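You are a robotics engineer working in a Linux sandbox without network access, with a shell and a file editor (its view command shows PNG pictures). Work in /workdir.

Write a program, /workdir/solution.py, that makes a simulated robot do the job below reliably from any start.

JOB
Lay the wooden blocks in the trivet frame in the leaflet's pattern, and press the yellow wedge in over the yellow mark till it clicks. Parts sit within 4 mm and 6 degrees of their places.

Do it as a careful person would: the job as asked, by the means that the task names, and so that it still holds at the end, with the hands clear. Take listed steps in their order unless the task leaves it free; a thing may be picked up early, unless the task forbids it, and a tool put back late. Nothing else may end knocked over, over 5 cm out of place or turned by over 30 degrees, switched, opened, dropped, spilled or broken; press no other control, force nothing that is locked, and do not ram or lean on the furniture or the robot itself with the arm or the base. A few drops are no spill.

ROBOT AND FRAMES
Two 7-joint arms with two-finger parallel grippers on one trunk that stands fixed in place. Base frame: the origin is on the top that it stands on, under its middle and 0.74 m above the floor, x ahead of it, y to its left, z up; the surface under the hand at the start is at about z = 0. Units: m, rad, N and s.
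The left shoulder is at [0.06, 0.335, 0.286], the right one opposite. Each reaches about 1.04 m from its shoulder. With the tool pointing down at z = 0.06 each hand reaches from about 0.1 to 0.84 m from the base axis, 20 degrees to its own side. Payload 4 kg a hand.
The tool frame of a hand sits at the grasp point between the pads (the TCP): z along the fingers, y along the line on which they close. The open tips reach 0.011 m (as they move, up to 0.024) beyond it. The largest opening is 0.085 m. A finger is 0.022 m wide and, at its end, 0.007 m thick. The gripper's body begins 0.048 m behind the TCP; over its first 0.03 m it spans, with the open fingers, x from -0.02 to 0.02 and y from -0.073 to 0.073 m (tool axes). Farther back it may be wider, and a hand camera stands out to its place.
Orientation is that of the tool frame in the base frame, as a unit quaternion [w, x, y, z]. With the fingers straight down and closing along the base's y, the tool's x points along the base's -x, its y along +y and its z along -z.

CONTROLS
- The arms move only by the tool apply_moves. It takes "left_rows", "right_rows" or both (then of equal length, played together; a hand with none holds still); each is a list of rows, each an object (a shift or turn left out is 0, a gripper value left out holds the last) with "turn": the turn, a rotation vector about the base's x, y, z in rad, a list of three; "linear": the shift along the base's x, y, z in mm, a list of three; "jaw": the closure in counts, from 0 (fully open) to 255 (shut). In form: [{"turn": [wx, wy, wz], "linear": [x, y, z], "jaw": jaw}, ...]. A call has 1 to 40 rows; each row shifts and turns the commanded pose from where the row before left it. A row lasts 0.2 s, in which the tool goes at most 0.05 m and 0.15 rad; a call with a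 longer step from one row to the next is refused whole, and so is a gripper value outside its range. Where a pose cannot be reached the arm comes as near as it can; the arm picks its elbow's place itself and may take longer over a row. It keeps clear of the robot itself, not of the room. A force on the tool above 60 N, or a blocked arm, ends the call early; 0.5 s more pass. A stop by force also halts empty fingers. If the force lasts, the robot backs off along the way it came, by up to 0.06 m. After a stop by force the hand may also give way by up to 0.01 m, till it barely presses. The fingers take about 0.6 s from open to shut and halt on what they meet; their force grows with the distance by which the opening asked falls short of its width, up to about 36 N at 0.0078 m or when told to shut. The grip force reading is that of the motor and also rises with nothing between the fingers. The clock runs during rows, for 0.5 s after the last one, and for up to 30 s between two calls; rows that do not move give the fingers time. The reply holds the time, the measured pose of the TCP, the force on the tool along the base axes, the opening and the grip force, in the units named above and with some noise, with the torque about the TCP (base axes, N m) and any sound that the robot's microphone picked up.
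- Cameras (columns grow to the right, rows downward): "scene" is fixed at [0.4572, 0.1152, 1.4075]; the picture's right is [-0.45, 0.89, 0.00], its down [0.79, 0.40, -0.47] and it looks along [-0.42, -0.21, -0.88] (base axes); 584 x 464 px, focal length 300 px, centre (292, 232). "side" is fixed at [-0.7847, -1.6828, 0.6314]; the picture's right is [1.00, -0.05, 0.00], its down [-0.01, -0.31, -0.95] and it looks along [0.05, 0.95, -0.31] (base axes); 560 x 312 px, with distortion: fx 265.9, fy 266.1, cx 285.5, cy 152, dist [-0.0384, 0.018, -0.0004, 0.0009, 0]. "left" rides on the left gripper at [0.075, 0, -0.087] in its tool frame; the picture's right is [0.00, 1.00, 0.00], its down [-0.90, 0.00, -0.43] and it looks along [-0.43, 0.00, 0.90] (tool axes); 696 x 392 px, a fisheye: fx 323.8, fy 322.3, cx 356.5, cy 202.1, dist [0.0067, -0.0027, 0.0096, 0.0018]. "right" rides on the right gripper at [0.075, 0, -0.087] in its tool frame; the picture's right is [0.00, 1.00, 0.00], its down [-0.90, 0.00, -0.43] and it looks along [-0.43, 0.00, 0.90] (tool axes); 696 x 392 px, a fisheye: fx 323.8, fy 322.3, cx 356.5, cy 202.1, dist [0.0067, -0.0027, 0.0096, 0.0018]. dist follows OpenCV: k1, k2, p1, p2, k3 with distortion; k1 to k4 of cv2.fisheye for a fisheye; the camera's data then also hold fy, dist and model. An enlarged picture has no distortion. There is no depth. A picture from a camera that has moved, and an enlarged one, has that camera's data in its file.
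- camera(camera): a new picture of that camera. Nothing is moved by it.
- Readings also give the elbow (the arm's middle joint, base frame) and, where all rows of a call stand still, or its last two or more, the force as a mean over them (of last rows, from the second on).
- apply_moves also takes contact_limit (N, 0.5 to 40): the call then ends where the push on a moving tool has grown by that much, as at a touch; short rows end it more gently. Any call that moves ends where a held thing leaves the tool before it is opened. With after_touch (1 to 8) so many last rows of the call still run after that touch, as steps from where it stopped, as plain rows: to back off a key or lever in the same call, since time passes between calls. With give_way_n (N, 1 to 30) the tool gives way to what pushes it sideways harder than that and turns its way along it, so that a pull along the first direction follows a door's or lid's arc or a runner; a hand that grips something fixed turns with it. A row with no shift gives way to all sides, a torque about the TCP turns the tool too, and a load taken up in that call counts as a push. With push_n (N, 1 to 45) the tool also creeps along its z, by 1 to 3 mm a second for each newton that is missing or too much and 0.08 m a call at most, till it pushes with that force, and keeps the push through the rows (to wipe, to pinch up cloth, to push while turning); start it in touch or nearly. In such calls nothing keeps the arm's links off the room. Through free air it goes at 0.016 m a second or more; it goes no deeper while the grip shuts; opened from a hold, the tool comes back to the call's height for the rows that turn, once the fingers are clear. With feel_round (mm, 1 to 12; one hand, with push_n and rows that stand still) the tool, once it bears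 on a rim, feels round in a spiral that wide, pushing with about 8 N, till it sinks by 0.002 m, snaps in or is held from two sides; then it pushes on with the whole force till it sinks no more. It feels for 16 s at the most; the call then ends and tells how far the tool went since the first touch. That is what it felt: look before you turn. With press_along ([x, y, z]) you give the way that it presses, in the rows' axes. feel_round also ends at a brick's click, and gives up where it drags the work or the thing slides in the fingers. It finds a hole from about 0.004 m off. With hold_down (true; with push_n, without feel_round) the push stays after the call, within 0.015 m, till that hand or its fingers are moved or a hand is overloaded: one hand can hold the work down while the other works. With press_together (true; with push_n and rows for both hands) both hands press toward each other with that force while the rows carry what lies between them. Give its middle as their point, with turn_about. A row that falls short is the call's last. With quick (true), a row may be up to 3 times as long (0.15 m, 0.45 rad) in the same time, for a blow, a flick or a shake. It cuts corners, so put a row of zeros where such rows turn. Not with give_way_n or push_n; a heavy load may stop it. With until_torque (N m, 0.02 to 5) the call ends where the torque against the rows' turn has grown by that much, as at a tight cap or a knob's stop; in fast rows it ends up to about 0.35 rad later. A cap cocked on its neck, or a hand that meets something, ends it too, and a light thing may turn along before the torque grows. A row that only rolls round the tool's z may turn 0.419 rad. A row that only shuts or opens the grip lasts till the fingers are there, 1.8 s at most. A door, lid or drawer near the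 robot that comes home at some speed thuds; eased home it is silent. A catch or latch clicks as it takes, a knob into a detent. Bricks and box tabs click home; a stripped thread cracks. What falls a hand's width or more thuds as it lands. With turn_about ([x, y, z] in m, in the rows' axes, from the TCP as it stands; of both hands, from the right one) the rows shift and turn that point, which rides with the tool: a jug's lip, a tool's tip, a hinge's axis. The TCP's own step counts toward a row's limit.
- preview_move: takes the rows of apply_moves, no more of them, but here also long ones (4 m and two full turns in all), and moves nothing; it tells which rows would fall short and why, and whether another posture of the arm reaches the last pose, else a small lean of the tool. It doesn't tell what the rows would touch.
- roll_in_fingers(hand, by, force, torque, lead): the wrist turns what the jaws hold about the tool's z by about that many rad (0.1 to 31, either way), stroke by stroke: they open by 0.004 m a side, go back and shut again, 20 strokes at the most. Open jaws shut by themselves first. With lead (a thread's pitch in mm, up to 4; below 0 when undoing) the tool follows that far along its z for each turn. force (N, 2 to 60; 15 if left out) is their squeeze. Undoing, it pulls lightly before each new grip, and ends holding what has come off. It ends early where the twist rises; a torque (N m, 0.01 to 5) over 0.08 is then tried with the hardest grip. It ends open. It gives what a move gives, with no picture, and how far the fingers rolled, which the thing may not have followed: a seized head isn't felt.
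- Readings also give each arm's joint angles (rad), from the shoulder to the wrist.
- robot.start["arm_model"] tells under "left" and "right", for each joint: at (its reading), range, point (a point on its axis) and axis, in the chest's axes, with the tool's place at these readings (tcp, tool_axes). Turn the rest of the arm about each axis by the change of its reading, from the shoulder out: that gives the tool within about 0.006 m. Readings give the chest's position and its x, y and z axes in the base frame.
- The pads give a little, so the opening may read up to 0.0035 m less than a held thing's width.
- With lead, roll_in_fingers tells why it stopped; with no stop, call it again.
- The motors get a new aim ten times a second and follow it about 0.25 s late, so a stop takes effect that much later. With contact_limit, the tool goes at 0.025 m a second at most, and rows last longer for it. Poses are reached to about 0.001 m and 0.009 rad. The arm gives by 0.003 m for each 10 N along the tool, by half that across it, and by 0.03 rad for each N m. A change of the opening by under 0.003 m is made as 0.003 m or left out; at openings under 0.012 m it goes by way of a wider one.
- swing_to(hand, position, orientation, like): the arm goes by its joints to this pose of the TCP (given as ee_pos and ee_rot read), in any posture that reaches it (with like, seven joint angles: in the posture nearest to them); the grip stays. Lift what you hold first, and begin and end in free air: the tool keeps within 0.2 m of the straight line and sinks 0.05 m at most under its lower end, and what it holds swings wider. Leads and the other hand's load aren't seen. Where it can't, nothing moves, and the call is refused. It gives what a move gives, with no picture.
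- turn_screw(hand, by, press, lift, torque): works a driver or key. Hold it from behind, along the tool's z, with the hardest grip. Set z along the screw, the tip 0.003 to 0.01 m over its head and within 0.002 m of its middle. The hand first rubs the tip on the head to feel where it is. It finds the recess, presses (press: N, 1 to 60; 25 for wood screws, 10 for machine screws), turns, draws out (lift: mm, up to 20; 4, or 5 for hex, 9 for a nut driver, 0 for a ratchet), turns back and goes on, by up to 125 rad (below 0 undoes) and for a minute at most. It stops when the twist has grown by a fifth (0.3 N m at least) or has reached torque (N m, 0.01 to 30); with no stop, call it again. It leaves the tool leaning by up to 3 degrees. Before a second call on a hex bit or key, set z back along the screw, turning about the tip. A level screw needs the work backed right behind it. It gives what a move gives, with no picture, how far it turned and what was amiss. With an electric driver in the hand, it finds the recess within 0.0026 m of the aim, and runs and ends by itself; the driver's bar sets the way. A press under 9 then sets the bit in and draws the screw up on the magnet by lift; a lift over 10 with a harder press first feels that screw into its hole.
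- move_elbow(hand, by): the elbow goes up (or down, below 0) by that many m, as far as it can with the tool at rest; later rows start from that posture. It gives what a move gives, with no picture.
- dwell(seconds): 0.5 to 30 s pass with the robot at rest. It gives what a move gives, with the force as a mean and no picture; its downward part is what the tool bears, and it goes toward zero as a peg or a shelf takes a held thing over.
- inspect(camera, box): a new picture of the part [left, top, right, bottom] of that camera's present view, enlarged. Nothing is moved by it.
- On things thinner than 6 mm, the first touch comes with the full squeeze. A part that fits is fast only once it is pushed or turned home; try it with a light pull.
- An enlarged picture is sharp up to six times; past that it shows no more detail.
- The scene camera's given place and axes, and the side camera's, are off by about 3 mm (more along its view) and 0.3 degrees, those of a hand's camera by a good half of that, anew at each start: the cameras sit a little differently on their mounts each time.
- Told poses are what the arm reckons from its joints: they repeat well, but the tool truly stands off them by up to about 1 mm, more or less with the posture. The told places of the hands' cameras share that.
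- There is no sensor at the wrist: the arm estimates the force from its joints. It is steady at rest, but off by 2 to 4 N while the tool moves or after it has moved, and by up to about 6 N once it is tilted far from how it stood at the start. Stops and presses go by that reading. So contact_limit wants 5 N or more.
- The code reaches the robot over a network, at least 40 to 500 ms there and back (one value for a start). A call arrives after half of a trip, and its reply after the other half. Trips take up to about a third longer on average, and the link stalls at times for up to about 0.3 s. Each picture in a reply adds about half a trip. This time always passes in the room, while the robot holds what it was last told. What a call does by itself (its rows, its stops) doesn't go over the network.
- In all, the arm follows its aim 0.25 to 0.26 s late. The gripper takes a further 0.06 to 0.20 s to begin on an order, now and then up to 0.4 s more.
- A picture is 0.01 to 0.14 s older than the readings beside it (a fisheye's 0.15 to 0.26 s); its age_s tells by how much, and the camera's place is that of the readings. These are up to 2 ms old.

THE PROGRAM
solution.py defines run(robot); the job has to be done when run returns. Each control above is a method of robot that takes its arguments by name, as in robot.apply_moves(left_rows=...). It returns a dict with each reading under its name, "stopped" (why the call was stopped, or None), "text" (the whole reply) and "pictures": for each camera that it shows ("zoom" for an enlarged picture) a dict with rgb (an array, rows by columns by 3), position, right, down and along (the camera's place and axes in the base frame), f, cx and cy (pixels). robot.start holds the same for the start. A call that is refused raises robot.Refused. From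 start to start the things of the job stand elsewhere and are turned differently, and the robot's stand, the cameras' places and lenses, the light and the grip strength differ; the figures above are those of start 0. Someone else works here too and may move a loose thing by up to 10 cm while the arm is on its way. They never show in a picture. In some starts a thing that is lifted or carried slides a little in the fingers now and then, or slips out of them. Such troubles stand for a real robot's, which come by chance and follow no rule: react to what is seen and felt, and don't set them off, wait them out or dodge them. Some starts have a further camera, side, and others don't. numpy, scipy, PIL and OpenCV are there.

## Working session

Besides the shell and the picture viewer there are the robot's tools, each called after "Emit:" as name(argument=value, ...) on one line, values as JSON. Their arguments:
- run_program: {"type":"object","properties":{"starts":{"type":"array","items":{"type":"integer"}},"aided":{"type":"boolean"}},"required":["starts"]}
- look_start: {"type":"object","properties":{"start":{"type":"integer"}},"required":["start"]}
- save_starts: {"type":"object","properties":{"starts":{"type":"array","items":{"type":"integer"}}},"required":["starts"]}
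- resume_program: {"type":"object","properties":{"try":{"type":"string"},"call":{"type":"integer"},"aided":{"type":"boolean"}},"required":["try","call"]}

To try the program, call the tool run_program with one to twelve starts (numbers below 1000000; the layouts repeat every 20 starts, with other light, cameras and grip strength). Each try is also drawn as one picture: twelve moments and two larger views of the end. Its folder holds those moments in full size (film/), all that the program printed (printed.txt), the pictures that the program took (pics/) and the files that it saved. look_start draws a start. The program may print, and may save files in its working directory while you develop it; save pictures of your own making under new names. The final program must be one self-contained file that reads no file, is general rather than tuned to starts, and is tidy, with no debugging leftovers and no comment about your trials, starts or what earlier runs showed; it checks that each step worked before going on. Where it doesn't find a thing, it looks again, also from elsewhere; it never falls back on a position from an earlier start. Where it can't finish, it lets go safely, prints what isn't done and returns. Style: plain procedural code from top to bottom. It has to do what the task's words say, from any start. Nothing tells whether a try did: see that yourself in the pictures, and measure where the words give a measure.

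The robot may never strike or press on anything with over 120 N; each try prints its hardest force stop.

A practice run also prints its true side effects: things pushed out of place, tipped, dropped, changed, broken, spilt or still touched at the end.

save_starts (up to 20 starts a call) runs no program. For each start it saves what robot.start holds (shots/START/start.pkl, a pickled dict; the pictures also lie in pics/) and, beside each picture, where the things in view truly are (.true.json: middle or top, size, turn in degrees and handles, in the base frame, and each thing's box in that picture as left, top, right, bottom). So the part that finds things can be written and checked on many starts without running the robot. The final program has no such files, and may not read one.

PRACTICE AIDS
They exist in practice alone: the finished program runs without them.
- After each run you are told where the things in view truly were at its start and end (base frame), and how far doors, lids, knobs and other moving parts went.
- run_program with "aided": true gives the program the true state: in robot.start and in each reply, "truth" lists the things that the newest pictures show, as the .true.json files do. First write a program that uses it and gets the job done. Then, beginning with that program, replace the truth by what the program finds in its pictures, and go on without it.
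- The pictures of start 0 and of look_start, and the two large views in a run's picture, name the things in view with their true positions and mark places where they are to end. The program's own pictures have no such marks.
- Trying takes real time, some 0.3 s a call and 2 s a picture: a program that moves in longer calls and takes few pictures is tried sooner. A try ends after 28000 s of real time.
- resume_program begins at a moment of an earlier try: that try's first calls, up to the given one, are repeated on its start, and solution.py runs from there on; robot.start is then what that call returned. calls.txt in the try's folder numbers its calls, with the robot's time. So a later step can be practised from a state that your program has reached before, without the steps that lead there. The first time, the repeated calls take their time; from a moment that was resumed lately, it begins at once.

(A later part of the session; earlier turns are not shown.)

Emit:
run_program(starts=[43,77,41,59,40,42,45,49,53,56])

```text
start 43: the program ran to its end; ended at 1342 s after 704 calls; force stops 0; side effects: none; picture: runs/018_start43/film.png
truly, at the start (base frame, m): trivet frame middle [0.285, 0.07, 0.019], turned -90.0 degrees; long walnut block middle [0.358, -0.285, 0.021], turned 77.0 degrees; long maple block middle [0.365, -0.12, 0.021], turned -93.0 degrees; long cherry block middle [0.309, -0.12, 0.021], turned -94.0 degrees; square maple block middle [0.145, 0.396, 0.011], turned 143.0 degrees; long cherry block middle [0.427, 0.382, 0.021], turned 39.0 degrees; long walnut block middle [0.449, -0.132, 0.021], turned 154.0 degrees; square maple block middle [0.259, -0.303, 0.021], turned -58.0 degrees; square cherry block middle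 [0.282, 0.307, 0.021], turned -37.0 degrees; long walnut block middle [0.173, 0.24, 0.016], turned -109.0 degrees; long maple block middle [0.435, -0.231, 0.021], turned 18.0 degrees; square cherry block middle [0.296, 0.386, 0.021], turned 79.0 degrees; long maple block middle [0.468, 0.249, 0.021], turned -2.0 degrees; long cherry block middle [0.419, 0.177, 0.021], turned -151.0 degrees; long walnut block middle [0.245, -0.131, 0.021], turned -97.0 degrees; locking wedge middle [0.449, 0.002, 0.017], turned -129.0 degrees
truly, at the end (base frame, m): trivet frame middle [0.285, 0.07, 0.019], turned -90.0 degrees; long walnut block middle [0.27, 0.107, 0.029], turned 89.0 degrees; long maple block middle [0.331, 0.078, 0.029], turned -90.0 degrees; long cherry block middle [0.331, 0.018, 0.029], turned -90.0 degrees; square maple block middle [0.301, 0.003, 0.029], turned 0.0 degrees; long cherry block middle [0.427, 0.382, 0.021], turned 39.0 degrees; long walnut block middle [0.331, 0.138, 0.029], turned 90.0 degrees; square maple block middle [0.301, 0.153, 0.029], turned -90.0 degrees; square cherry block middle [0.27, 0.152, 0.029], turned 0.0 degrees; long walnut block middle [0.173, 0.24, 0.016], turned -109.0 degrees; long maple block middle [0.27, 0.046, 0.029], turned 90.0 degrees; square cherry block middle [0.422, 0.122, 0.025], turned 90.0 degrees; long maple block middle [0.468, 0.249, 0.021], turned -2.0 degrees; long cherry block middle [0.301, 0.108, 0.029], turned -90.0 degrees; long walnut block middle [0.301, 0.048, 0.029], turned -90.0 degrees; locking wedge middle [0.449, 0.002, 0.017], turned -129.0 degrees
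Not finished: the cherry square could not be put in its place. Still to be laid: cherry square, maple long, cherry long, walnut long, yellow wedge.
filled 10 pictures 184

start 77: the program ran to its end; ended at 1883 s after 866 calls; force stops 0; side effects: none; picture: runs/018_start77/film.png
truly, at the start (base frame, m): trivet frame middle [0.235, 0.02, 0.019], turned -90.0 degrees; long walnut block middle [0.331, -0.333, 0.021], turned 70.0 degrees; long maple block middle [0.423, -0.006, 0.021], turned -86.0 degrees; long cherry block middle [0.25, -0.17, 0.021], turned -91.0 degrees; square maple block middle [0.127, 0.393, 0.015], turned 15.0 degrees; long cherry block middle [0.413, 0.3, 0.021], turned 7.0 degrees; long walnut block middle [0.428, -0.181, 0.021], turned -66.0 degrees; square maple block middle [0.1, -0.236, 0.011], turned -120.0 degrees; square cherry block middle [0.249, 0.376, 0.021], turned 118.0 degrees; long walnut block middle [0.223, 0.247, 0.021], turned 111.0 degrees; long maple block middle [0.245, -0.354, 0.021], turned 12.0 degrees; square cherry block middle [0.237, 0.162, 0.021], turned -116.0 degrees; long maple block middle [0.315, 0.21, 0.021], turned -89.0 degrees; long cherry block middle [0.394, 0.171, 0.021], turned -37.0 degrees; long walnut block middle [0.166, -0.32, 0.021], turned 164.0 degrees; locking wedge middle [0.335, -0.035, 0.017], turned -176.0 degrees
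truly, at the end (base frame, m): trivet frame middle [0.235, 0.02, 0.019], turned -90.0 degrees; long walnut block middle [0.251, -0.002, 0.029], turned 90.0 degrees; long maple block middle [0.281, 0.028, 0.029], turned -90.0 degrees; long cherry block middle [0.281, -0.033, 0.029], turned -90.0 degrees; square maple block middle [0.251, -0.048, 0.029], turned 0.0 degrees; long cherry block middle [0.251, 0.058, 0.029], turned -90.0 degrees; long walnut block middle [0.281, 0.088, 0.029], turned -90.0 degrees; square maple block middle [0.251, 0.103, 0.029], turned -180.0 degrees; square cherry block middle [0.221, -0.048, 0.029], turned 90.0 degrees; long walnut block middle [0.221, 0.058, 0.029], turned 90.0 degrees; long maple block middle [0.191, 0.087, 0.029], turned 89.0 degrees; square cherry block middle [0.221, 0.103, 0.029], turned -180.0 degrees; long maple block middle [0.221, -0.003, 0.029], turned -90.0 degrees; long cherry block middle [0.191, 0.027, 0.029], turned -90.0 degrees; long walnut block middle [0.19, -0.033, 0.029], turned 90.0 degrees; locking wedge middle [0.235, -0.07, 0.029], turned 90.0 degrees
filled 15 pictures 240

start 41: the program ran to its end; ended at 1336 s after 639 calls; force stops 0; side effects: none; picture: runs/018_start41/film.png
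truly, at the start (base frame, m): trivet frame middle [0.266, -0.014, 0.017], turned 2.0 degrees; long walnut block middle [0.406, -0.363, 0.021], turned -18.0 degrees; long maple block middle [0.365, -0.22, 0.021], turned -93.0 degrees; long cherry block middle [0.3, -0.22, 0.021], turned -91.0 degrees; square maple block middle [0.229, 0.287, 0.021], turned 14.0 degrees; long cherry block middle [0.385, 0.257, 0.021], turned -89.0 degrees; long walnut block middle [0.43, -0.22, 0.021], turned -84.0 degrees; square maple block middle [0.176, -0.343, 0.015], turned -19.0 degrees; square cherry block middle [0.3, 0.114, 0.021], turned -98.0 degrees; long walnut block middle [0.218, 0.203, 0.021], turned -141.0 degrees; long maple block middle [0.309, -0.372, 0.021], turned 19.0 degrees; square cherry block middle [0.284, 0.335, 0.021], turned 174.0 degrees; long maple block middle [0.365, 0.16, 0.021], turned -89.0 degrees; long cherry block middle [0.456, -0.132, 0.021], turned -137.0 degrees; long walnut block middle [0.189, -0.274, 0.02], turned -26.0 degrees; locking wedge middle [0.452, 0.018, 0.017], turned 135.0 degrees
truly, at the end (base frame, m): trivet frame middle [0.266, -0.014, 0.017], turned 2.0 degrees; long walnut block middle [0.197, 0.029, 0.027], turned 2.0 degrees; long maple block middle [0.288, -0.027, 0.028], turned 2.0 degrees; long cherry block middle [0.26, -0.059, 0.028], turned -178.0 degrees; square maple block middle [0.183, -0.001, 0.027], turned -88.0 degrees; long cherry block middle [0.228, 0.0, 0.027], turned -178.0 degrees; long walnut block middle [0.287, 0.003, 0.028], turned 2.0 degrees; square maple block middle [0.332, 0.004, 0.029], turned -88.0 degrees; square cherry block middle [0.184, -0.031, 0.027], turned 2.0 degrees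; long walnut block middle [0.229, -0.029, 0.027], turned -178.0 degrees; long maple block middle [0.256, 0.031, 0.028], turned 2.0 degrees; square cherry block middle [0.333, -0.026, 0.029], turned 92.0 degrees; long maple block middle [0.2, -0.061, 0.027], turned -178.0 degrees; long cherry block middle [0.316, 0.034, 0.029], turned -178.0 degrees; long walnut block middle [0.32, -0.056, 0.029], turned -178.0 degrees; locking wedge middle [0.356, -0.011, 0.029], turned -178.0 degrees
filled 15 pictures 165

start 59: the program ran to its end; ended at 1684 s after 798 calls; force stops 0; side effects: none; picture: runs/018_start59/film.png
truly, at the start (base frame, m): trivet frame middle [0.285, -0.08, 0.019], turned -90.0 degrees; long walnut block middle [0.374, -0.423, 0.021], turned -108.0 degrees; long maple block middle [0.473, -0.105, 0.021], turned -139.0 degrees; long cherry block middle [0.3, -0.27, 0.021], turned -91.0 degrees; square maple block middle [0.158, 0.2, 0.011], turned -43.0 degrees; long cherry block middle [0.428, 0.252, 0.021], turned -139.0 degrees; long walnut block middle [0.422, -0.219, 0.021], turned 46.0 degrees; square maple block middle [0.233, -0.416, 0.021], turned 173.0 degrees; square cherry block middle [0.311, 0.107, 0.021], turned -84.0 degrees; long walnut block middle [0.205, 0.106, 0.021], turned -93.0 degrees; long maple block middle [0.318, -0.437, 0.021], turned -95.0 degrees; square cherry block middle [0.29, 0.191, 0.021], turned 86.0 degrees; long maple block middle [0.444, 0.032, 0.021], turned 52.0 degrees; long cherry block middle [0.374, 0.091, 0.021], turned -69.0 degrees; long walnut block middle [0.168, -0.32, 0.016], turned -49.0 degrees; locking wedge middle [0.42, -0.08, 0.021], turned 0.0 degrees
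truly, at the end (base frame, m): trivet frame middle [0.285, -0.08, 0.019], turned -90.0 degrees; long walnut block middle [0.301, -0.102, 0.029], turned -90.0 degrees; long maple block middle [0.42, 0.039, 0.025], turned -91.0 degrees; long cherry block middle [0.331, -0.132, 0.029], turned -90.0 degrees; square maple block middle [0.301, 0.003, 0.029], turned 0.0 degrees; long cherry block middle [0.428, 0.252, 0.021], turned -139.0 degrees; long walnut block middle [0.331, -0.012, 0.029], turned 90.0 degrees; square maple block middle [0.301, -0.147, 0.029], turned -180.0 degrees; square cherry block middle [0.271, 0.003, 0.029], turned -90.0 degrees; long walnut block middle [0.27, -0.042, 0.029], turned -90.0 degrees; long maple block middle [0.27, -0.103, 0.029], turned -90.0 degrees; square cherry block middle [0.27, -0.149, 0.029], turned 0.0 degrees; long maple block middle [0.331, -0.072, 0.029], turned 90.0 degrees; long cherry block middle [0.301, -0.042, 0.029], turned -90.0 degrees; long walnut block middle [0.168, -0.32, 0.016], turned -49.0 degrees; locking wedge middle [0.42, -0.08, 0.021], turned 0.0 degrees
Not finished: the maple long could not be put in its place. Still to be laid: maple long, cherry long, walnut long, yellow wedge.
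filled 11 pictures 221

start 40: the program ran to its end; ended at 5150 s after 2101 calls; force stops 0; side effects: none; picture: runs/018_start40/film.png
truly, at the start (base frame, m): trivet frame middle [0.267, -0.024, 0.017], turned -7.0 degrees; long walnut block middle [0.252, -0.417, 0.021], turned -150.0 degrees; long maple block middle [0.356, -0.156, 0.021], turned -95.0 degrees; long cherry block middle [0.453, -0.32, 0.021], turned -66.0 degrees; square maple block middle [0.217, 0.33, 0.021], turned 62.0 degrees; long cherry block middle [0.344, 0.323, 0.021], turned 168.0 degrees; long walnut block middle [0.339, -0.239, 0.021], turned 48.0 degrees; square maple block middle [0.264, -0.247, 0.021], turned -163.0 degrees; square cherry block middle [0.286, 0.148, 0.021], turned -165.0 degrees; long walnut block middle [0.136, 0.24, 0.011], turned -13.0 degrees; long maple block middle [0.387, -0.397, 0.021], turned -28.0 degrees; square cherry block middle [0.3, 0.26, 0.021], turned -94.0 degrees; long maple block middle [0.489, 0.063, 0.021], turned 96.0 degrees; long cherry block middle [0.424, 0.028, 0.021], turned -111.0 degrees; long walnut block middle [0.172, -0.303, 0.017], turned 16.0 degrees; locking wedge middle [0.43, -0.097, 0.017], turned 30.0 degrees
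truly, at the end (base frame, m): trivet frame middle [0.273, -0.018, 0.017], turned -6.0 degrees; long walnut block middle [0.297, -0.004, 0.028], turned 174.0 degrees; long maple block middle [0.27, 0.028, 0.028], turned -6.0 degrees; long cherry block middle [0.237, 0.001, 0.028], turned -6.0 degrees; square maple block middle [0.341, -0.009, 0.029], turned -6.0 degrees; long cherry block middle [0.261, -0.061, 0.028], turned 174.0 degrees; long walnut block middle [0.21, 0.034, 0.027], turned -6.0 degrees; square maple block middle [0.192, 0.006, 0.027], turned 174.0 degrees; square cherry block middle [0.338, -0.039, 0.029], turned 174.0 degrees; long walnut block middle [0.32, -0.068, 0.029], turned 174.0 degrees; long maple block middle [0.294, -0.034, 0.028], turned -6.0 degrees; square cherry block middle [0.189, -0.024, 0.027], turned -96.0 degrees; long maple block middle [0.201, -0.055, 0.027], turned 174.0 degrees; long cherry block middle [0.329, 0.022, 0.029], turned 174.0 degrees; long walnut block middle [0.234, -0.028, 0.027], turned -6.0 degrees; locking wedge middle [0.363, -0.026, 0.029], turned -6.0 degrees
Not finished: the yellow wedge could not be put in its place. Still to be laid: yellow wedge.
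filled 14 pictures 505

start 42: the program ran to its end; ended at 539 s after 238 calls; force stops 0; side effects: none; picture: runs/018_start42/film.png
truly, at the start (base frame, m): trivet frame middle [0.231, -0.196, 0.019], turned 114.0 degrees; long walnut block middle [0.338, -0.457, 0.021], turned 79.0 degrees; long maple block middle [0.415, -0.25, 0.021], turned -170.0 degrees; long cherry block middle [0.449, -0.39, 0.021], turned -161.0 degrees; square maple block middle [0.258, 0.311, 0.021], turned 85.0 degrees; long cherry block middle [0.396, 0.216, 0.021], turned 135.0 degrees; long walnut block middle [0.48, -0.093, 0.021], turned -49.0 degrees; square maple block middle [0.153, -0.383, 0.011], turned 155.0 degrees; square cherry block middle [0.301, 0.046, 0.021], turned -47.0 degrees; long walnut block middle [0.137, 0.167, 0.011], turned -84.0 degrees; long maple block middle [0.341, -0.372, 0.021], turned 124.0 degrees; square cherry block middle [0.298, 0.212, 0.021], turned -94.0 degrees; long maple block middle [0.398, 0.033, 0.021], turned 53.0 degrees; long cherry block middle [0.394, 0.115, 0.021], turned -122.0 degrees; long walnut block middle [0.207, -0.373, 0.021], turned -81.0 degrees; locking wedge middle [0.419, -0.078, 0.021], turned 0.0 degrees
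truly, at the end (base frame, m): trivet frame middle [0.231, -0.196, 0.019], turned 114.0 degrees; long walnut block middle [0.36, -0.1, 0.021], turned 90.0 degrees; long maple block middle [0.415, -0.25, 0.021], turned -170.0 degrees; long cherry block middle [0.449, -0.39, 0.021], turned -161.0 degrees; square maple block middle [0.258, 0.311, 0.021], turned 85.0 degrees; long cherry block middle [0.396, 0.216, 0.021], turned 135.0 degrees; long walnut block middle [0.48, -0.093, 0.021], turned -49.0 degrees; square maple block middle [0.153, -0.383, 0.011], turned 155.0 degrees; square cherry block middle [0.301, 0.046, 0.021], turned -47.0 degrees; long walnut block middle [0.137, 0.167, 0.011], turned -84.0 degrees; long maple block middle [0.341, -0.372, 0.021], turned 124.0 degrees; square cherry block middle [0.298, 0.212, 0.021], turned -94.0 degrees; long maple block middle [0.398, 0.033, 0.021], turned 53.0 degrees; long cherry block middle [0.394, 0.115, 0.021], turned -122.0 degrees; long walnut block middle [0.207, -0.373, 0.021], turned -81.0 degrees; locking wedge middle [0.419, -0.078, 0.021], turned 0.0 degrees
Not finished: the walnut long could not be put in its place. Still to be laid: walnut long, maple long, cherry long, maple square, cherry long, walnut long, maple square, cherry square, walnut long, maple long, cherry square, maple long, cherry long, walnut long, yellow wedge.
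filled 0 pictures 53

start 45: the program ran to its end; ended at 1788 s after 766 calls; force stops 0; side effects: none; picture: runs/018_start45/film.png
truly, at the start (base frame, m): trivet frame middle [0.285, -0.13, 0.019], turned -90.0 degrees; long walnut block middle [0.259, -0.516, 0.021], turned -125.0 degrees; long maple block middle [0.459, -0.206, 0.021], turned 90.0 degrees; long cherry block middle [0.296, -0.297, 0.021], turned -113.0 degrees; square maple block middle [0.147, 0.15, 0.011], turned -80.0 degrees; long cherry block middle [0.307, 0.239, 0.021], turned -38.0 degrees; long walnut block middle [0.384, -0.283, 0.021], turned -66.0 degrees; square maple block middle [0.159, -0.316, 0.011], turned 104.0 degrees; square cherry block middle [0.31, 0.037, 0.021], turned 76.0 degrees; long walnut block middle [0.222, 0.233, 0.021], turned -63.0 degrees; long maple block middle [0.394, -0.512, 0.021], turned -106.0 degrees; square cherry block middle [0.296, 0.088, 0.021], turned 1.0 degrees; long maple block middle [0.431, -0.021, 0.021], turned 12.0 degrees; long cherry block middle [0.395, 0.056, 0.021], turned 44.0 degrees; long walnut block middle [0.157, -0.457, 0.011], turned 144.0 degrees; locking wedge middle [0.451, -0.107, 0.017], turned -101.0 degrees
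truly, at the end (base frame, m): trivet frame middle [0.285, -0.13, 0.019], turned -90.0 degrees; long walnut block middle [0.301, -0.152, 0.029], turned -90.0 degrees; long maple block middle [0.331, -0.122, 0.029], turned 90.0 degrees; long cherry block middle [0.301, -0.092, 0.029], turned -90.0 degrees; square maple block middle [0.301, -0.047, 0.029], turned -90.0 degrees; long cherry block middle [0.44, -0.2, 0.025], turned -90.0 degrees; long walnut block middle [0.331, -0.062, 0.029], turned -90.0 degrees; square maple block middle [0.301, -0.197, 0.029], turned 89.0 degrees; square cherry block middle [0.271, -0.048, 0.029], turned 0.0 degrees; long walnut block middle [0.222, 0.233, 0.021], turned -63.0 degrees; long maple block middle [0.336, -0.352, 0.021], turned -98.0 degrees; square cherry block middle [0.4, -0.04, 0.021], turned 0.0 degrees; long maple block middle [0.271, -0.153, 0.029], turned 90.0 degrees; long cherry block middle [0.33, -0.182, 0.029], turned 90.0 degrees; long walnut block middle [0.27, -0.093, 0.029], turned -90.0 degrees; locking wedge middle [0.451, -0.107, 0.017], turned -101.0 degrees
Not finished: the cherry square could not be put in its place. Still to be laid: cherry square, maple long, cherry long, walnut long, yellow wedge.
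filled 10 pictures 203

start 49: the program ran to its end; ended at 1997 s after 902 calls; force stops 0; side effects: none; picture: runs/018_start49/film.png
truly, at the start (base frame, m): trivet frame middle [0.265, 0.03, 0.017], turned 178.0 degrees; long walnut block middle [0.273, -0.368, 0.021], turned 26.0 degrees; long maple block middle [0.41, -0.14, 0.021], turned 93.0 degrees; long cherry block middle [0.3, -0.198, 0.021], turned -15.0 degrees; square maple block middle [0.144, 0.175, 0.011], turned 42.0 degrees; long cherry block middle [0.433, 0.24, 0.021], turned -19.0 degrees; long walnut block middle [0.388, -0.229, 0.021], turned 52.0 degrees; square maple block middle [0.199, -0.354, 0.021], turned 161.0 degrees; square cherry block middle [0.3, 0.16, 0.021], turned -89.0 degrees; long walnut block middle [0.15, 0.242, 0.011], turned 143.0 degrees; long maple block middle [0.432, -0.333, 0.021], turned 143.0 degrees; square cherry block middle [0.29, 0.317, 0.021], turned 35.0 degrees; long maple block middle [0.365, 0.16, 0.021], turned -89.0 degrees; long cherry block middle [0.44, 0.17, 0.021], turned -46.0 degrees; long walnut block middle [0.141, -0.241, 0.011], turned -52.0 degrees; locking wedge middle [0.441, 0.039, 0.017], turned -26.0 degrees
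truly, at the end (base frame, m): trivet frame middle [0.265, 0.03, 0.017], turned 178.0 degrees; long walnut block middle [0.303, 0.043, 0.028], turned -2.0 degrees; long maple block middle [0.243, 0.045, 0.028], turned 178.0 degrees; long cherry block middle [0.211, -0.014, 0.027], turned -2.0 degrees; square maple block middle [0.347, 0.012, 0.029], turned -2.0 degrees; long cherry block middle [0.302, 0.013, 0.028], turned 178.0 degrees; long walnut block middle [0.331, -0.018, 0.029], turned -2.0 degrees; square maple block middle [0.197, 0.016, 0.027], turned -92.0 degrees; square cherry block middle [0.348, 0.042, 0.029], turned -92.0 degrees; long walnut block middle [0.242, 0.015, 0.028], turned -2.0 degrees; long maple block middle [0.271, -0.016, 0.028], turned -2.0 degrees; square cherry block middle [0.198, 0.046, 0.027], turned -2.0 degrees; long maple block middle [0.333, 0.072, 0.029], turned 179.0 degrees; long cherry block middle [0.273, 0.074, 0.028], turned -2.0 degrees; long walnut block middle [0.213, 0.077, 0.027], turned -3.0 degrees; locking wedge middle [0.175, 0.033, 0.027], turned 179.0 degrees
filled 15 pictures 253

start 53: the program ran to its end; ended at 1180 s after 581 calls; force stops 0; side effects: none; picture: runs/018_start53/film.png
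truly, at the start (base frame, m): trivet frame middle [0.264, -0.075, 0.019], turned -132.0 degrees; long walnut block middle [0.365, -0.436, 0.021], turned -145.0 degrees; long maple block middle [0.432, -0.289, 0.021], turned 97.0 degrees; long cherry block middle [0.329, -0.349, 0.021], turned 23.0 degrees; square maple block middle [0.147, 0.189, 0.011], turned 9.0 degrees; long cherry block middle [0.397, 0.286, 0.021], turned 156.0 degrees; long walnut block middle [0.452, -0.187, 0.021], turned -106.0 degrees; square maple block middle [0.149, -0.399, 0.011], turned -61.0 degrees; square cherry block middle [0.313, 0.094, 0.021], turned 77.0 degrees; long walnut block middle [0.222, 0.272, 0.021], turned 129.0 degrees; long maple block middle [0.434, -0.378, 0.021], turned 0.0 degrees; square cherry block middle [0.291, 0.247, 0.021], turned -17.0 degrees; long maple block middle [0.365, 0.11, 0.021], turned -89.0 degrees; long cherry block middle [0.492, -0.007, 0.021], turned 100.0 degrees; long walnut block middle [0.238, -0.426, 0.021], turned 63.0 degrees; locking wedge middle [0.42, -0.08, 0.021], turned 0.0 degrees
truly, at the end (base frame, m): trivet frame middle [0.264, -0.075, 0.019], turned -132.0 degrees; long walnut block middle [0.343, -0.056, 0.029], turned -132.0 degrees; long maple block middle [0.238, -0.082, 0.029], turned 47.0 degrees; long cherry block middle [0.301, -0.058, 0.029], turned 48.0 degrees; square maple block middle [0.331, -0.025, 0.029], turned -132.0 degrees; long cherry block middle [0.262, -0.145, 0.029], turned -132.0 degrees; long walnut block middle [0.261, -0.102, 0.029], turned -132.0 degrees; square maple block middle [0.23, -0.135, 0.029], turned -43.0 degrees; square cherry block middle [0.309, -0.005, 0.029],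 turned 48.0 degrees; long walnut block middle [0.222, 0.272, 0.021], turned 129.0 degrees; long maple block middle [0.303, -0.1, 0.029], turned 48.0 degrees; square cherry block middle [0.207, -0.114, 0.029], turned -133.0 degrees; long maple block middle [0.359, 0.06, 0.025], turned 90.0 degrees; long cherry block middle [0.492, -0.007, 0.021], turned 100.0 degrees; long walnut block middle [0.279, -0.038, 0.029], turned 48.0 degrees; locking wedge middle [0.42, -0.08, 0.021], turned 0.0 degrees
Not finished: the maple long could not be put in its place. Still to be laid: maple long, cherry long, walnut long, yellow wedge.
filled 11 pictures 138

start 56: the program ran to its end; ended at 1297 s after 596 calls; force stops 0; side effects: none; picture: runs/018_start56/film.png
truly, at the start (base frame, m): trivet frame middle [0.285, -0.03, 0.019], turned -90.0 degrees; long walnut block middle [0.33, -0.404, 0.021], turned 12.0 degrees; long maple block middle [0.474, -0.239, 0.021], turned -123.0 degrees; long cherry block middle [0.3, -0.22, 0.021], turned -91.0 degrees; square maple block middle [0.172, 0.191, 0.015], turned 138.0 degrees; long cherry block middle [0.371, 0.241, 0.021], turned -175.0 degrees; long walnut block middle [0.476, -0.044, 0.021], turned 16.0 degrees; square maple block middle [0.175, -0.372, 0.011], turned 6.0 degrees; square cherry block middle [0.3, 0.16, 0.021], turned -89.0 degrees; long walnut block middle [0.168, 0.329, 0.011], turned 80.0 degrees; long maple block middle [0.371, -0.321, 0.021], turned -97.0 degrees; square cherry block middle [0.293, 0.213, 0.021], turned 158.0 degrees; long maple block middle [0.377, 0.171, 0.021], turned -79.0 degrees; long cherry block middle [0.461, 0.077, 0.021], turned 6.0 degrees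; long walnut block middle [0.235, -0.228, 0.021], turned 160.0 degrees; locking wedge middle [0.396, 0.053, 0.017], turned -174.0 degrees
truly, at the end (base frame, m): trivet frame middle [0.285, -0.03, 0.019], turned -90.0 degrees; long walnut block middle [0.331, 0.038, 0.029], turned 90.0 degrees; long maple block middle [0.331, -0.023, 0.029], turned -90.0 degrees; long cherry block middle [0.331, -0.085, 0.029], turned -90.0 degrees; square maple block middle [0.441, -0.039, 0.025], turned -1.0 degrees; long cherry block middle [0.371, 0.241, 0.021], turned -175.0 degrees; long walnut block middle [0.377, -0.005, 0.026], turned 97.0 degrees; square maple block middle [0.3, 0.052, 0.029], turned 0.0 degrees; square cherry block middle [0.3, 0.16, 0.021], turned -89.0 degrees; long walnut block middle [0.168, 0.329, 0.011], turned 80.0 degrees; long maple block middle [0.371, -0.321, 0.021], turned -97.0 degrees; square cherry block middle [0.293, 0.213, 0.021], turned 158.0 degrees; long maple block middle [0.377, 0.171, 0.021], turned -79.0 degrees; long cherry block middle [0.3, 0.007, 0.029], turned 90.0 degrees; long walnut block middle [0.3, -0.052, 0.029], turned 90.0 degrees; locking wedge middle [0.396, 0.053, 0.017], turned -172.0 degrees
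Not finished: the maple square could not be put in its place. Still to be laid: maple square, cherry square, walnut long, maple long, cherry square, maple long, cherry long, walnut long, yellow wedge.
filled 6 pictures 158
```

```bash
cd /workdir; ls; wc -l src/*; cat src/00_head.py src/05_debug.py
```

```text
base.py
build.sh
cam.py
dbg.py
ed.py
kin.py
lib_truth.py
m1.py
m2.py
m3.py
m4.py
m5.py
mont.py
pics
rd.py
res.py
runs
shots
solution.py
src
src_bak_016
start0
summ.py
t10.py
t11.py
t12.py
t13.py
t14.py
t15.py
t16.py
t17.py
t18.py
t19.py
t2.py
t20.py
t21.py
t22.py
t23.py
t24.py
t3.py
t4.py
t5.py
t6.py
t7.py
t8.py
t9.py
t_fing.py
   34 src/00_head.py
   53 src/05_debug.py
  236 src/10_see.py
  234 src/20_arms.py
  335 src/30_find.py
  354 src/40_handle.py
  260 src/50_lay.py
    9 src/99_survey.py
 1515 total
"""Lays the wooden blocks in the trivet frame as the leaflet shows and locks them with the wedge."""
import itertools

import cv2
import numpy as np
from numpy.linalg import norm
from scipy import ndimage
from scipy.optimize import linear_sum_assignment
from scipy.spatial.transform import Rotation

# The robot.
SIDE = dict(left=1, right=-1)
SHOULDER = np.array([0.06, 0.335, 0.286])
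UPPER_ARM, FOREARM, WRIST = 0.4208, 0.3143, 0.3095
POSTS = np.array([(x, y, z, radius) for x, y, radius, height in
                  ((0, 0, 0.047, 0.06), (0, 0, 0.036, 1.0), (0.06, 0.332, 0.048, 0.34), (0.06, -0.332, 0.048, 0.34))
                  for z in np.arange(0, height + 0.01, 0.015)])
JOINTS_LEAST = np.array([-1.9, -1.6, -1, 0.55, -1.7, -1.9, -2.7])
JOINTS_MOST = np.array([1.42, 1.6, 1, 2.5, 1.7, 1.9, 2.7])
FINGER = 0.007
OPEN = 0.085
CAMERA = np.array([[0, -0.9026, -0.4305, 0.075], [1, 0, 0, 0], [0, -0.4305, 0.9026, -0.087], [0, 0, 0, 1]])

# The kit, as half sizes. The frame's pose is the middle of its floor, with x toward the yellow mark.
HALF = dict(long=np.array([0.02975, 0.01475, 0.011]), square=np.array([0.01475, 0.01475, 0.011]),
            wedge=np.array([0.0595, 0.007, 0.011]))
OUTSIDE, INSIDE = np.array([0.1075, 0.0705]), np.array([0.0975, 0.0605])
BOARD, WALL, MARK, CELL = 0.01, 0.008, 0.0145, 0.03
ROWS, COLUMNS = 4, 6

UP = np.array([0, 0, 1.0])
FAINT = 1.0


import pickle
DBG = dict(job=None, n=0)
def debug_start(job):
    DBG.update(job=job, n=0, log=open("log.txt", "w"), data=open("data.pkl", "wb"))
    np.set_printoptions(precision=3, suppress=True, linewidth=200)
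def debug(tag, *values, **data):
    if DBG["job"] is None: return
    def show(v):
        if isinstance(v, (float, np.floating)): return "%.3g" % v
        if isinstance(v, np.ndarray): return "[" + " ".join(("%.1f" if abs(v).max() > 1.001 else "%.3f") % x for x in v.ravel()) + "]"
        return str(v)
    print("%.0f p%d" % (DBG["job"]["now"]["clock"], DBG["n"]), tag, *map(show, values), file=DBG["log"], flush=True)
    pickle.dump(dict(data, tag=tag, n=DBG["n"]), DBG["data"]); DBG["data"].flush()
def debug_picture(job, hand, picture):
    DBG["n"] += 1
    pickle.dump(dict(tag="picture", n=DBG["n"], hand=hand, width=job["now"][hand + "_width"], offset=job["offset"][hand],
                     position=picture["position"], filled=sum(s["filled"] for s in job["slots"]), q=job["now"][hand + "_joint angles"]), DBG["data"]); DBG["data"].flush()
def debug_end(job):
    print("filled", sum(s["filled"] for s in job["slots"]), "pictures", DBG["n"])


def debug_save(job):
    state = {k: v for k, v in job.items() if k not in ("robot", "now", "lens")}
    state["lens"] = {h: dict(job["lens"][h], rgb=np.zeros(job["lens"][h]["rgb"].shape, bool)[..., :1]) for h in SIDE}
    state["now"] = {k: v for k, v in job["now"].items() if k != "pictures"}
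    import zlib
    debug("state", sum(s["filled"] for s in job["slots"]), "%.2f" % job["now"]["clock"], state=zlib.compress(pickle.dumps(state)), clock=job["now"]["clock"])
def debug_resume(job):
    if job["now"]["clock"] < 1: return False
    import zlib
    now = job["now"]
    job.update(pickle.loads(zlib.decompress(RESUME)))
    if abs(now["clock"] - job["now"]["clock"]) > 0.5:
        job["now"] = dict(job["now"], **now)
        job["aim"] = {h: tool(job, h) for h in SIDE}
    return True
RESUME = None
def debug_reply(hand, reply):
    import re
    print("%.1f" % reply["clock"], list(reply), reply["text"], file=DBG.setdefault("texts", open("texts.txt", "a")), flush=True)
    extra = [l for l in reply["text"].split("\n") if re.search("reach|sound|click|hear|micro|thud", l, re.I)]
    if reply["stopped"] or extra: debug("reply", hand, str(reply["stopped"])[:90], extra)
DROP = 0.16
def debug_drop(job, hand, rows, path, pace):
    held = job["held"][hand]
    rng = DBG.setdefault("rng", np.random.default_rng(int(abs(job["robot"].start["left_ee_pos"][0]) * 1e6) + int(job["lens"]["left"]["rgb"].sum()) % 1000))
    if not held or pace not in (0.045, 0.015) or len(rows) < 3 or job["held"][other(hand)]: return
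    over = abs(at(inv(job["frame"]), path[-1][:3, 3])[:2]) < OUTSIDE
    if over.all() and rng.random() < DROP * (2 if held["kind"] == "wedge" else 1):
        k = max(0, len(rows) - int(rng.integers(4, 10)))
        rows[k]["jaw"] = jaw_for(held["width"] + 0.006)
        rows += [dict(linear=[0, 0, 0]) for _ in range(3)] + [dict(jaw=255)]
        debug("FORCED drop", held["kind"], held["wood"], pace, k, len(rows))
```

```bash
cd /workdir; cat src/20_arms.py
```

```text
# ---------------------------------------------------------------- arms

ARCHES = [(0, 0, 0), (0, 0, 0.05), (0.06, 0, 0.05), (0, 0, 0.12), (-0.06, 0, 0.05), (0.12, 0, 0.12)]


def other(hand):
    return "right" if hand == "left" else "left"


def tool(job, hand):
    w, x, y, z = job["now"][hand + "_ee_rot"]
    return pose(job["now"][hand + "_ee_pos"], Rotation.from_quat([x, y, z, w]).as_matrix())


def opening(job, hand):
    return job["now"][hand + "_width"]


def jaw_for(width):
    return int(round(np.interp(width, [0, 0.0151, 0.0315, 0.0451, 0.0653, 0.0852], [255, 210, 160, 120, 60, 0])))


def downward(place, facing, lean=(0, 0, 0)):
    """A tool pose with the fingers down and the camera on the side of this heading."""
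    return pose(place, rot(lean) @ yawed(facing) @ np.diag([1.0, -1, -1]))


def from_shoulder(hand, T):
    return at(T, [0, 0, -WRIST]) - SHOULDER * [1, SIDE[hand], 1]


def joints(hand, T):
    """The joint angles that reach a tool pose with the elbow up."""
    wrist = from_shoulder(hand, T)
    elbow = np.arccos(np.clip((wrist @ wrist - UPPER_ARM ** 2 - FOREARM ** 2) / (2 * UPPER_ARM * FOREARM), -1, 1))
    lift = np.arccos(unit(wrist)[2]) - np.arctan2(FOREARM * np.sin(elbow), UPPER_ARM + FOREARM * np.cos(elbow))
    rest = (yawed(heading(wrist)) @ rot([0, lift + elbow, 0])).T @ T[:3, :3] @ yawed(np.pi)
    twist, bend, roll = heading(rest[:, 2]), np.arccos(np.clip(rest[2, 2], -1, 1)), heading(rest[2] * [-1, 1, 0])
    s = SIDE[hand]
    return np.array([-s * heading(wrist), lift, 0, elbow, s * twist, bend, s * roll])


def in_reach(hand, T, slack=0.0):
    """Whether the arm takes this pose at ease, clear of the mast and of where the other one is parked."""
    angles, wrist = joints(hand, T), from_shoulder(hand, T)
    return (np.all(angles < JOINTS_MOST + slack) and np.all(angles > JOINTS_LEAST - slack)
            and np.hypot(*wrist[:2]) > 0.15 and SIDE[hand] * wrist[1] + SHOULDER[1] > -0.22 - 0.4 * slack)


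def part_box(part):
    return part["T"], HALF[part["kind"]]


def thing_boxes(job, but=None):
    """The parts and the frame, as last seen."""
    boxes = [part_box(part) for part in job["parts"] if part is not but]
    if job["frame"] is not None:
        (x, y), (inner_x, inner_y) = OUTSIDE, INSIDE
        boxes += laid_boxes(job, job["frame"])
        boxes += carried(job["frame"], [span((s * inner_x, s * x), (-y, y), (-WALL, WALL)) for s in (-1, 1)]
                         + [span((-x, x), (s * inner_y, s * y), (-WALL, WALL)) for s in (-1, 1)]
                         + [span((-x, x), (-y, y), (-WALL, 0))])
    return boxes


def room_gap(job, T, width):
    """How far the hand stays from the mast, the arms' feet, the leaflet and the wall."""
    boxes = carried(T, finger_boxes(width) + body_boxes())
    posts = min((norm(np.maximum(abs(at(inv(B), POSTS[:, :3])) - half, 0), axis=1) - POSTS[:, 3]).min() for B, half in boxes)
    return min(posts, gap(boxes, job["leaflet"] + job["wall"]))


def clearance(job, hand, T, width, but=None, alone=False):
    """How much room the hand has at a pose, beyond the margins that it needs; alone: with the other hand parked."""
    things = thing_boxes(job, but)
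    board = [span((-1, 1), (-1, 1), (-1, BOARD))]
    rest = carried(rest_pose(other(hand)) if alone else job["aim"][other(hand)],
                   finger_boxes(opening(job, other(hand))) + body_boxes())
    fingers, body = carried(T, finger_boxes(width)), carried(T, body_boxes())
    return min(gap(fingers, things) - 0.002, gap(body, things + board) - 0.006,
               gap(fingers + body, rest) - 0.008, room_gap(job, T, width) - 0.012)


def take_reply(job, reply, hand):
    """Keeps a reply's readings and the commanded pose. Tells whether the call ran to its end."""
    job["now"] = reply
    debug_reply(hand, reply)  # DEBUG
    done = not reply["stopped"] and "out of reach" not in reply["text"]
    if not done:
        job["aim"][hand] = tool(job, hand)
    return done


def move(job, hand, path, pace=0.035, jaw=None, still=0, **options):
    """Takes the tool through these poses. Tells whether it got there."""
    rows = []
    for a, b in zip([job["aim"][hand], *path], path):
        shift, turn = b[:3, 3] - a[:3, 3], turn_between(a, b)
        count = int(max(norm(shift) / pace, norm(turn) / 0.14)) + 1
        rows += [dict(linear=(1000 * shift / count).tolist(), turn=(turn / count).tolist()) for _ in range(count)]
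    rows += [dict(linear=[0, 0, 0]) for _ in range(still)]
    if jaw is not None:
        rows[0]["jaw"] = jaw
    debug_drop(job, hand, rows, path, pace)  # DEBUG
    job["aim"][hand] = path[-1]
    return all(take_reply(job, job["robot"].apply_moves(**{hand + "_rows": rows[i:i + 40]}, **options), hand)
               for i in range(0, len(rows), 40))


def set_jaw(job, hand, width):
    rows = [dict(jaw=jaw_for(width)), dict(linear=[0, 0, 0])]
    return take_reply(job, job["robot"].apply_moves(**{hand + "_rows": rows}), hand)


def lean_and_facing(T):
    axis = np.cross(-UP, T[:3, 2])
    lean = axis / (norm(axis) + 1e-9) * np.arctan2(norm(axis), -T[2, 2])
    return lean, heading(rot(-lean) @ T[:3, 0])


def free_path(hand, start, goal, arch, long_way):
    """Poses from start to goal that arch by this much and keep the wrist away from the shoulder."""
    (lean0, facing0), (lean1, facing1) = lean_and_facing(start), lean_and_facing(goal)
    turn = wrap(facing1 - facing0)
    turn -= long_way * np.sign(turn) * 2 * np.pi
    least = min(np.hypot(*from_shoulder(hand, start)[:2]), np.hypot(*from_shoulder(hand, goal)[:2]), 0.28)
    count = int(max(norm(goal[:3, 3] - start[:3, 3]) / 0.03, np.hypot(turn, norm(lean1 - lean0)) / 0.13, norm(arch) / 0.01)) + 1
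    path = []
    for s in np.linspace(0, 1, count + 1)[1:]:
        place = (1 - s) * start[:3, 3] + s * goal[:3, 3] + np.array(arch) * min(1, 4 * s, 4 - 4 * s)
        T = downward(place, facing0 + s * turn, (1 - s) * lean0 + s * lean1)
        out = from_shoulder(hand, T) * [1, 1, 0]
        path.append(shifted(T, unit(out) * max(0, least - norm(out))))
    return path


def route(job, hand, start, goal, width):
    """The clearest of a few ways through free air from start to goal; None if none is clear."""
    held, things = job["held"][hand], thing_boxes(job)
    best, best_room = None, min(clearance(job, hand, start, width), 0) - 0.004
    for arch, long_way in itertools.product(ARCHES, (0, 1, -1)):
        path = free_path(hand, start, goal, arch, long_way)
        rolls = [joints(hand, T)[6] for T in [start, *path]]
        if abs(np.diff(rolls)).max() < 2 and all(in_reach(hand, T, 0.2) for T in path):
            room = min(clearance(job, hand, T, width) for T in path)
            if held:
                room = min(room, gap([(T @ held["T"], HALF[held["kind"]]) for T in path], things) - 0.005)
            if room > best_room + 0.002:
                best, best_room = path, room
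            if room > 0.003:
                break
    return best


def travel(job, hand, goal, width=None):
    """Goes through free air to a pose. Tells whether it got there."""
    path = route(job, hand, job["aim"][hand], goal, max(opening(job, hand), width or 0))
    if path is None: debug("noroute", hand, job["aim"][hand][:3, 3], goal[:3, 3], start=job["aim"][hand], goal=goal, parts=job["parts"])  # DEBUG
    if path is None or not move(job, hand, path, 0.045, None if width is None else jaw_for(width), still=3):
        return False
    if norm(tool(job, hand)[:3, 3] - goal[:3, 3]) > 0.002:
        job["aim"][hand] = tool(job, hand)
        return move(job, hand, [goal], still=3)
    return True


def rest_pose(hand, height=0.44):
    return downward([0.36, 0.33 * SIDE[hand], height], -SIDE[hand] * np.pi / 2)


def straighten(job, hand, T):
    """Swings the arm into the elbow-up posture at this pose."""
    x, y, z, w = Rotation.from_matrix(T[:3, :3]).as_quat().tolist()
    reply = job["robot"].swing_to(hand=hand, position=T[:3, 3].tolist(), orientation=[w, x, y, z],
                                  like=joints(hand, T).tolist())
    job["aim"][hand] = T
    return take_reply(job, reply, hand)


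def park(job, hand):
    """Takes a hand up and aside, out of the other's way."""
    goal = rest_pose(hand)
    if norm(job["aim"][hand][:3, 3] - goal[:3, 3]) > 0.01 and not travel(job, hand, goal):
        move(job, hand, [shifted(job["aim"][hand], 0.08 * UP)])
        travel(job, hand, goal)
    if abs(np.array(job["now"][hand + "_joint angles"]) - joints(hand, job["aim"][hand])).max() > 0.5:
        straighten(job, hand, goal)


def look(job, hand, point=None, size=0.05):
    """A picture from a hand's camera; with a point, an enlarged one of that much round it."""
    if point is None:
        picture = job["robot"].camera(camera=hand)["pictures"][hand]
    else:
        lens = job["lens"][hand]
        camera = tool(job, hand) @ CAMERA
        middle = project(dict(lens, eye=camera[:3, 3], axes=camera[:3, :3]), point)
        reach = min(lens["f"] * size / norm(point - camera[:3, 3]), 190)
        middle = np.clip(middle, reach, np.array(lens["rgb"].shape[1::-1]) - reach)
        box = np.r_[middle - reach, middle + reach].astype(int).tolist()
        picture = job["robot"].inspect(camera=hand, box=box)["pictures"]["zoom"]
    debug_picture(job, hand, picture)  # DEBUG
    return dict(make_view(picture, opening(job, hand), job["offset"][hand]), name=hand)


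def get_ready(job):
    """Brings both arms into a known posture and measures where their cameras sit and where the wall is."""
    for hand in SIDE:
        job["aim"][hand] = tool(job, hand)
        move(job, hand, [pose([0.35, 0.25 * SIDE[hand], 0.35], job["aim"][hand][:3, :3])], jaw=0)
    for hand in SIDE:
        if not straighten(job, hand, rest_pose(hand, 0.35)):
            raise RuntimeError(f"the {hand} arm could not take its working posture")
        move(job, hand, [rest_pose(hand)], still=3)
        view = look(job, hand)
        job["offset"][hand] = camera_offset(view, opening(job, hand))
        if hand == "left":
            end = table_end(view)
            debug("end", end)  # DEBUG
            job["wall"] = [span((-1, 1), (end - 0.015, 2), (0, 1)), span((-1, 0.15), (end - 0.09, 2), (0.1, 1))]


def sweep(job, stops, x, height):
    """Pictures of the table from above, taken with each hand at these distances from the middle."""
    views = []
    for hand in SIDE:
        park(job, other(hand))
        for y in stops:
            if travel(job, hand, downward([x, y * SIDE[hand], height], -SIDE[hand] * np.pi / 2),
                      None if job["held"][hand] else OPEN):
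                views.append(look(job, hand))
    return views
```

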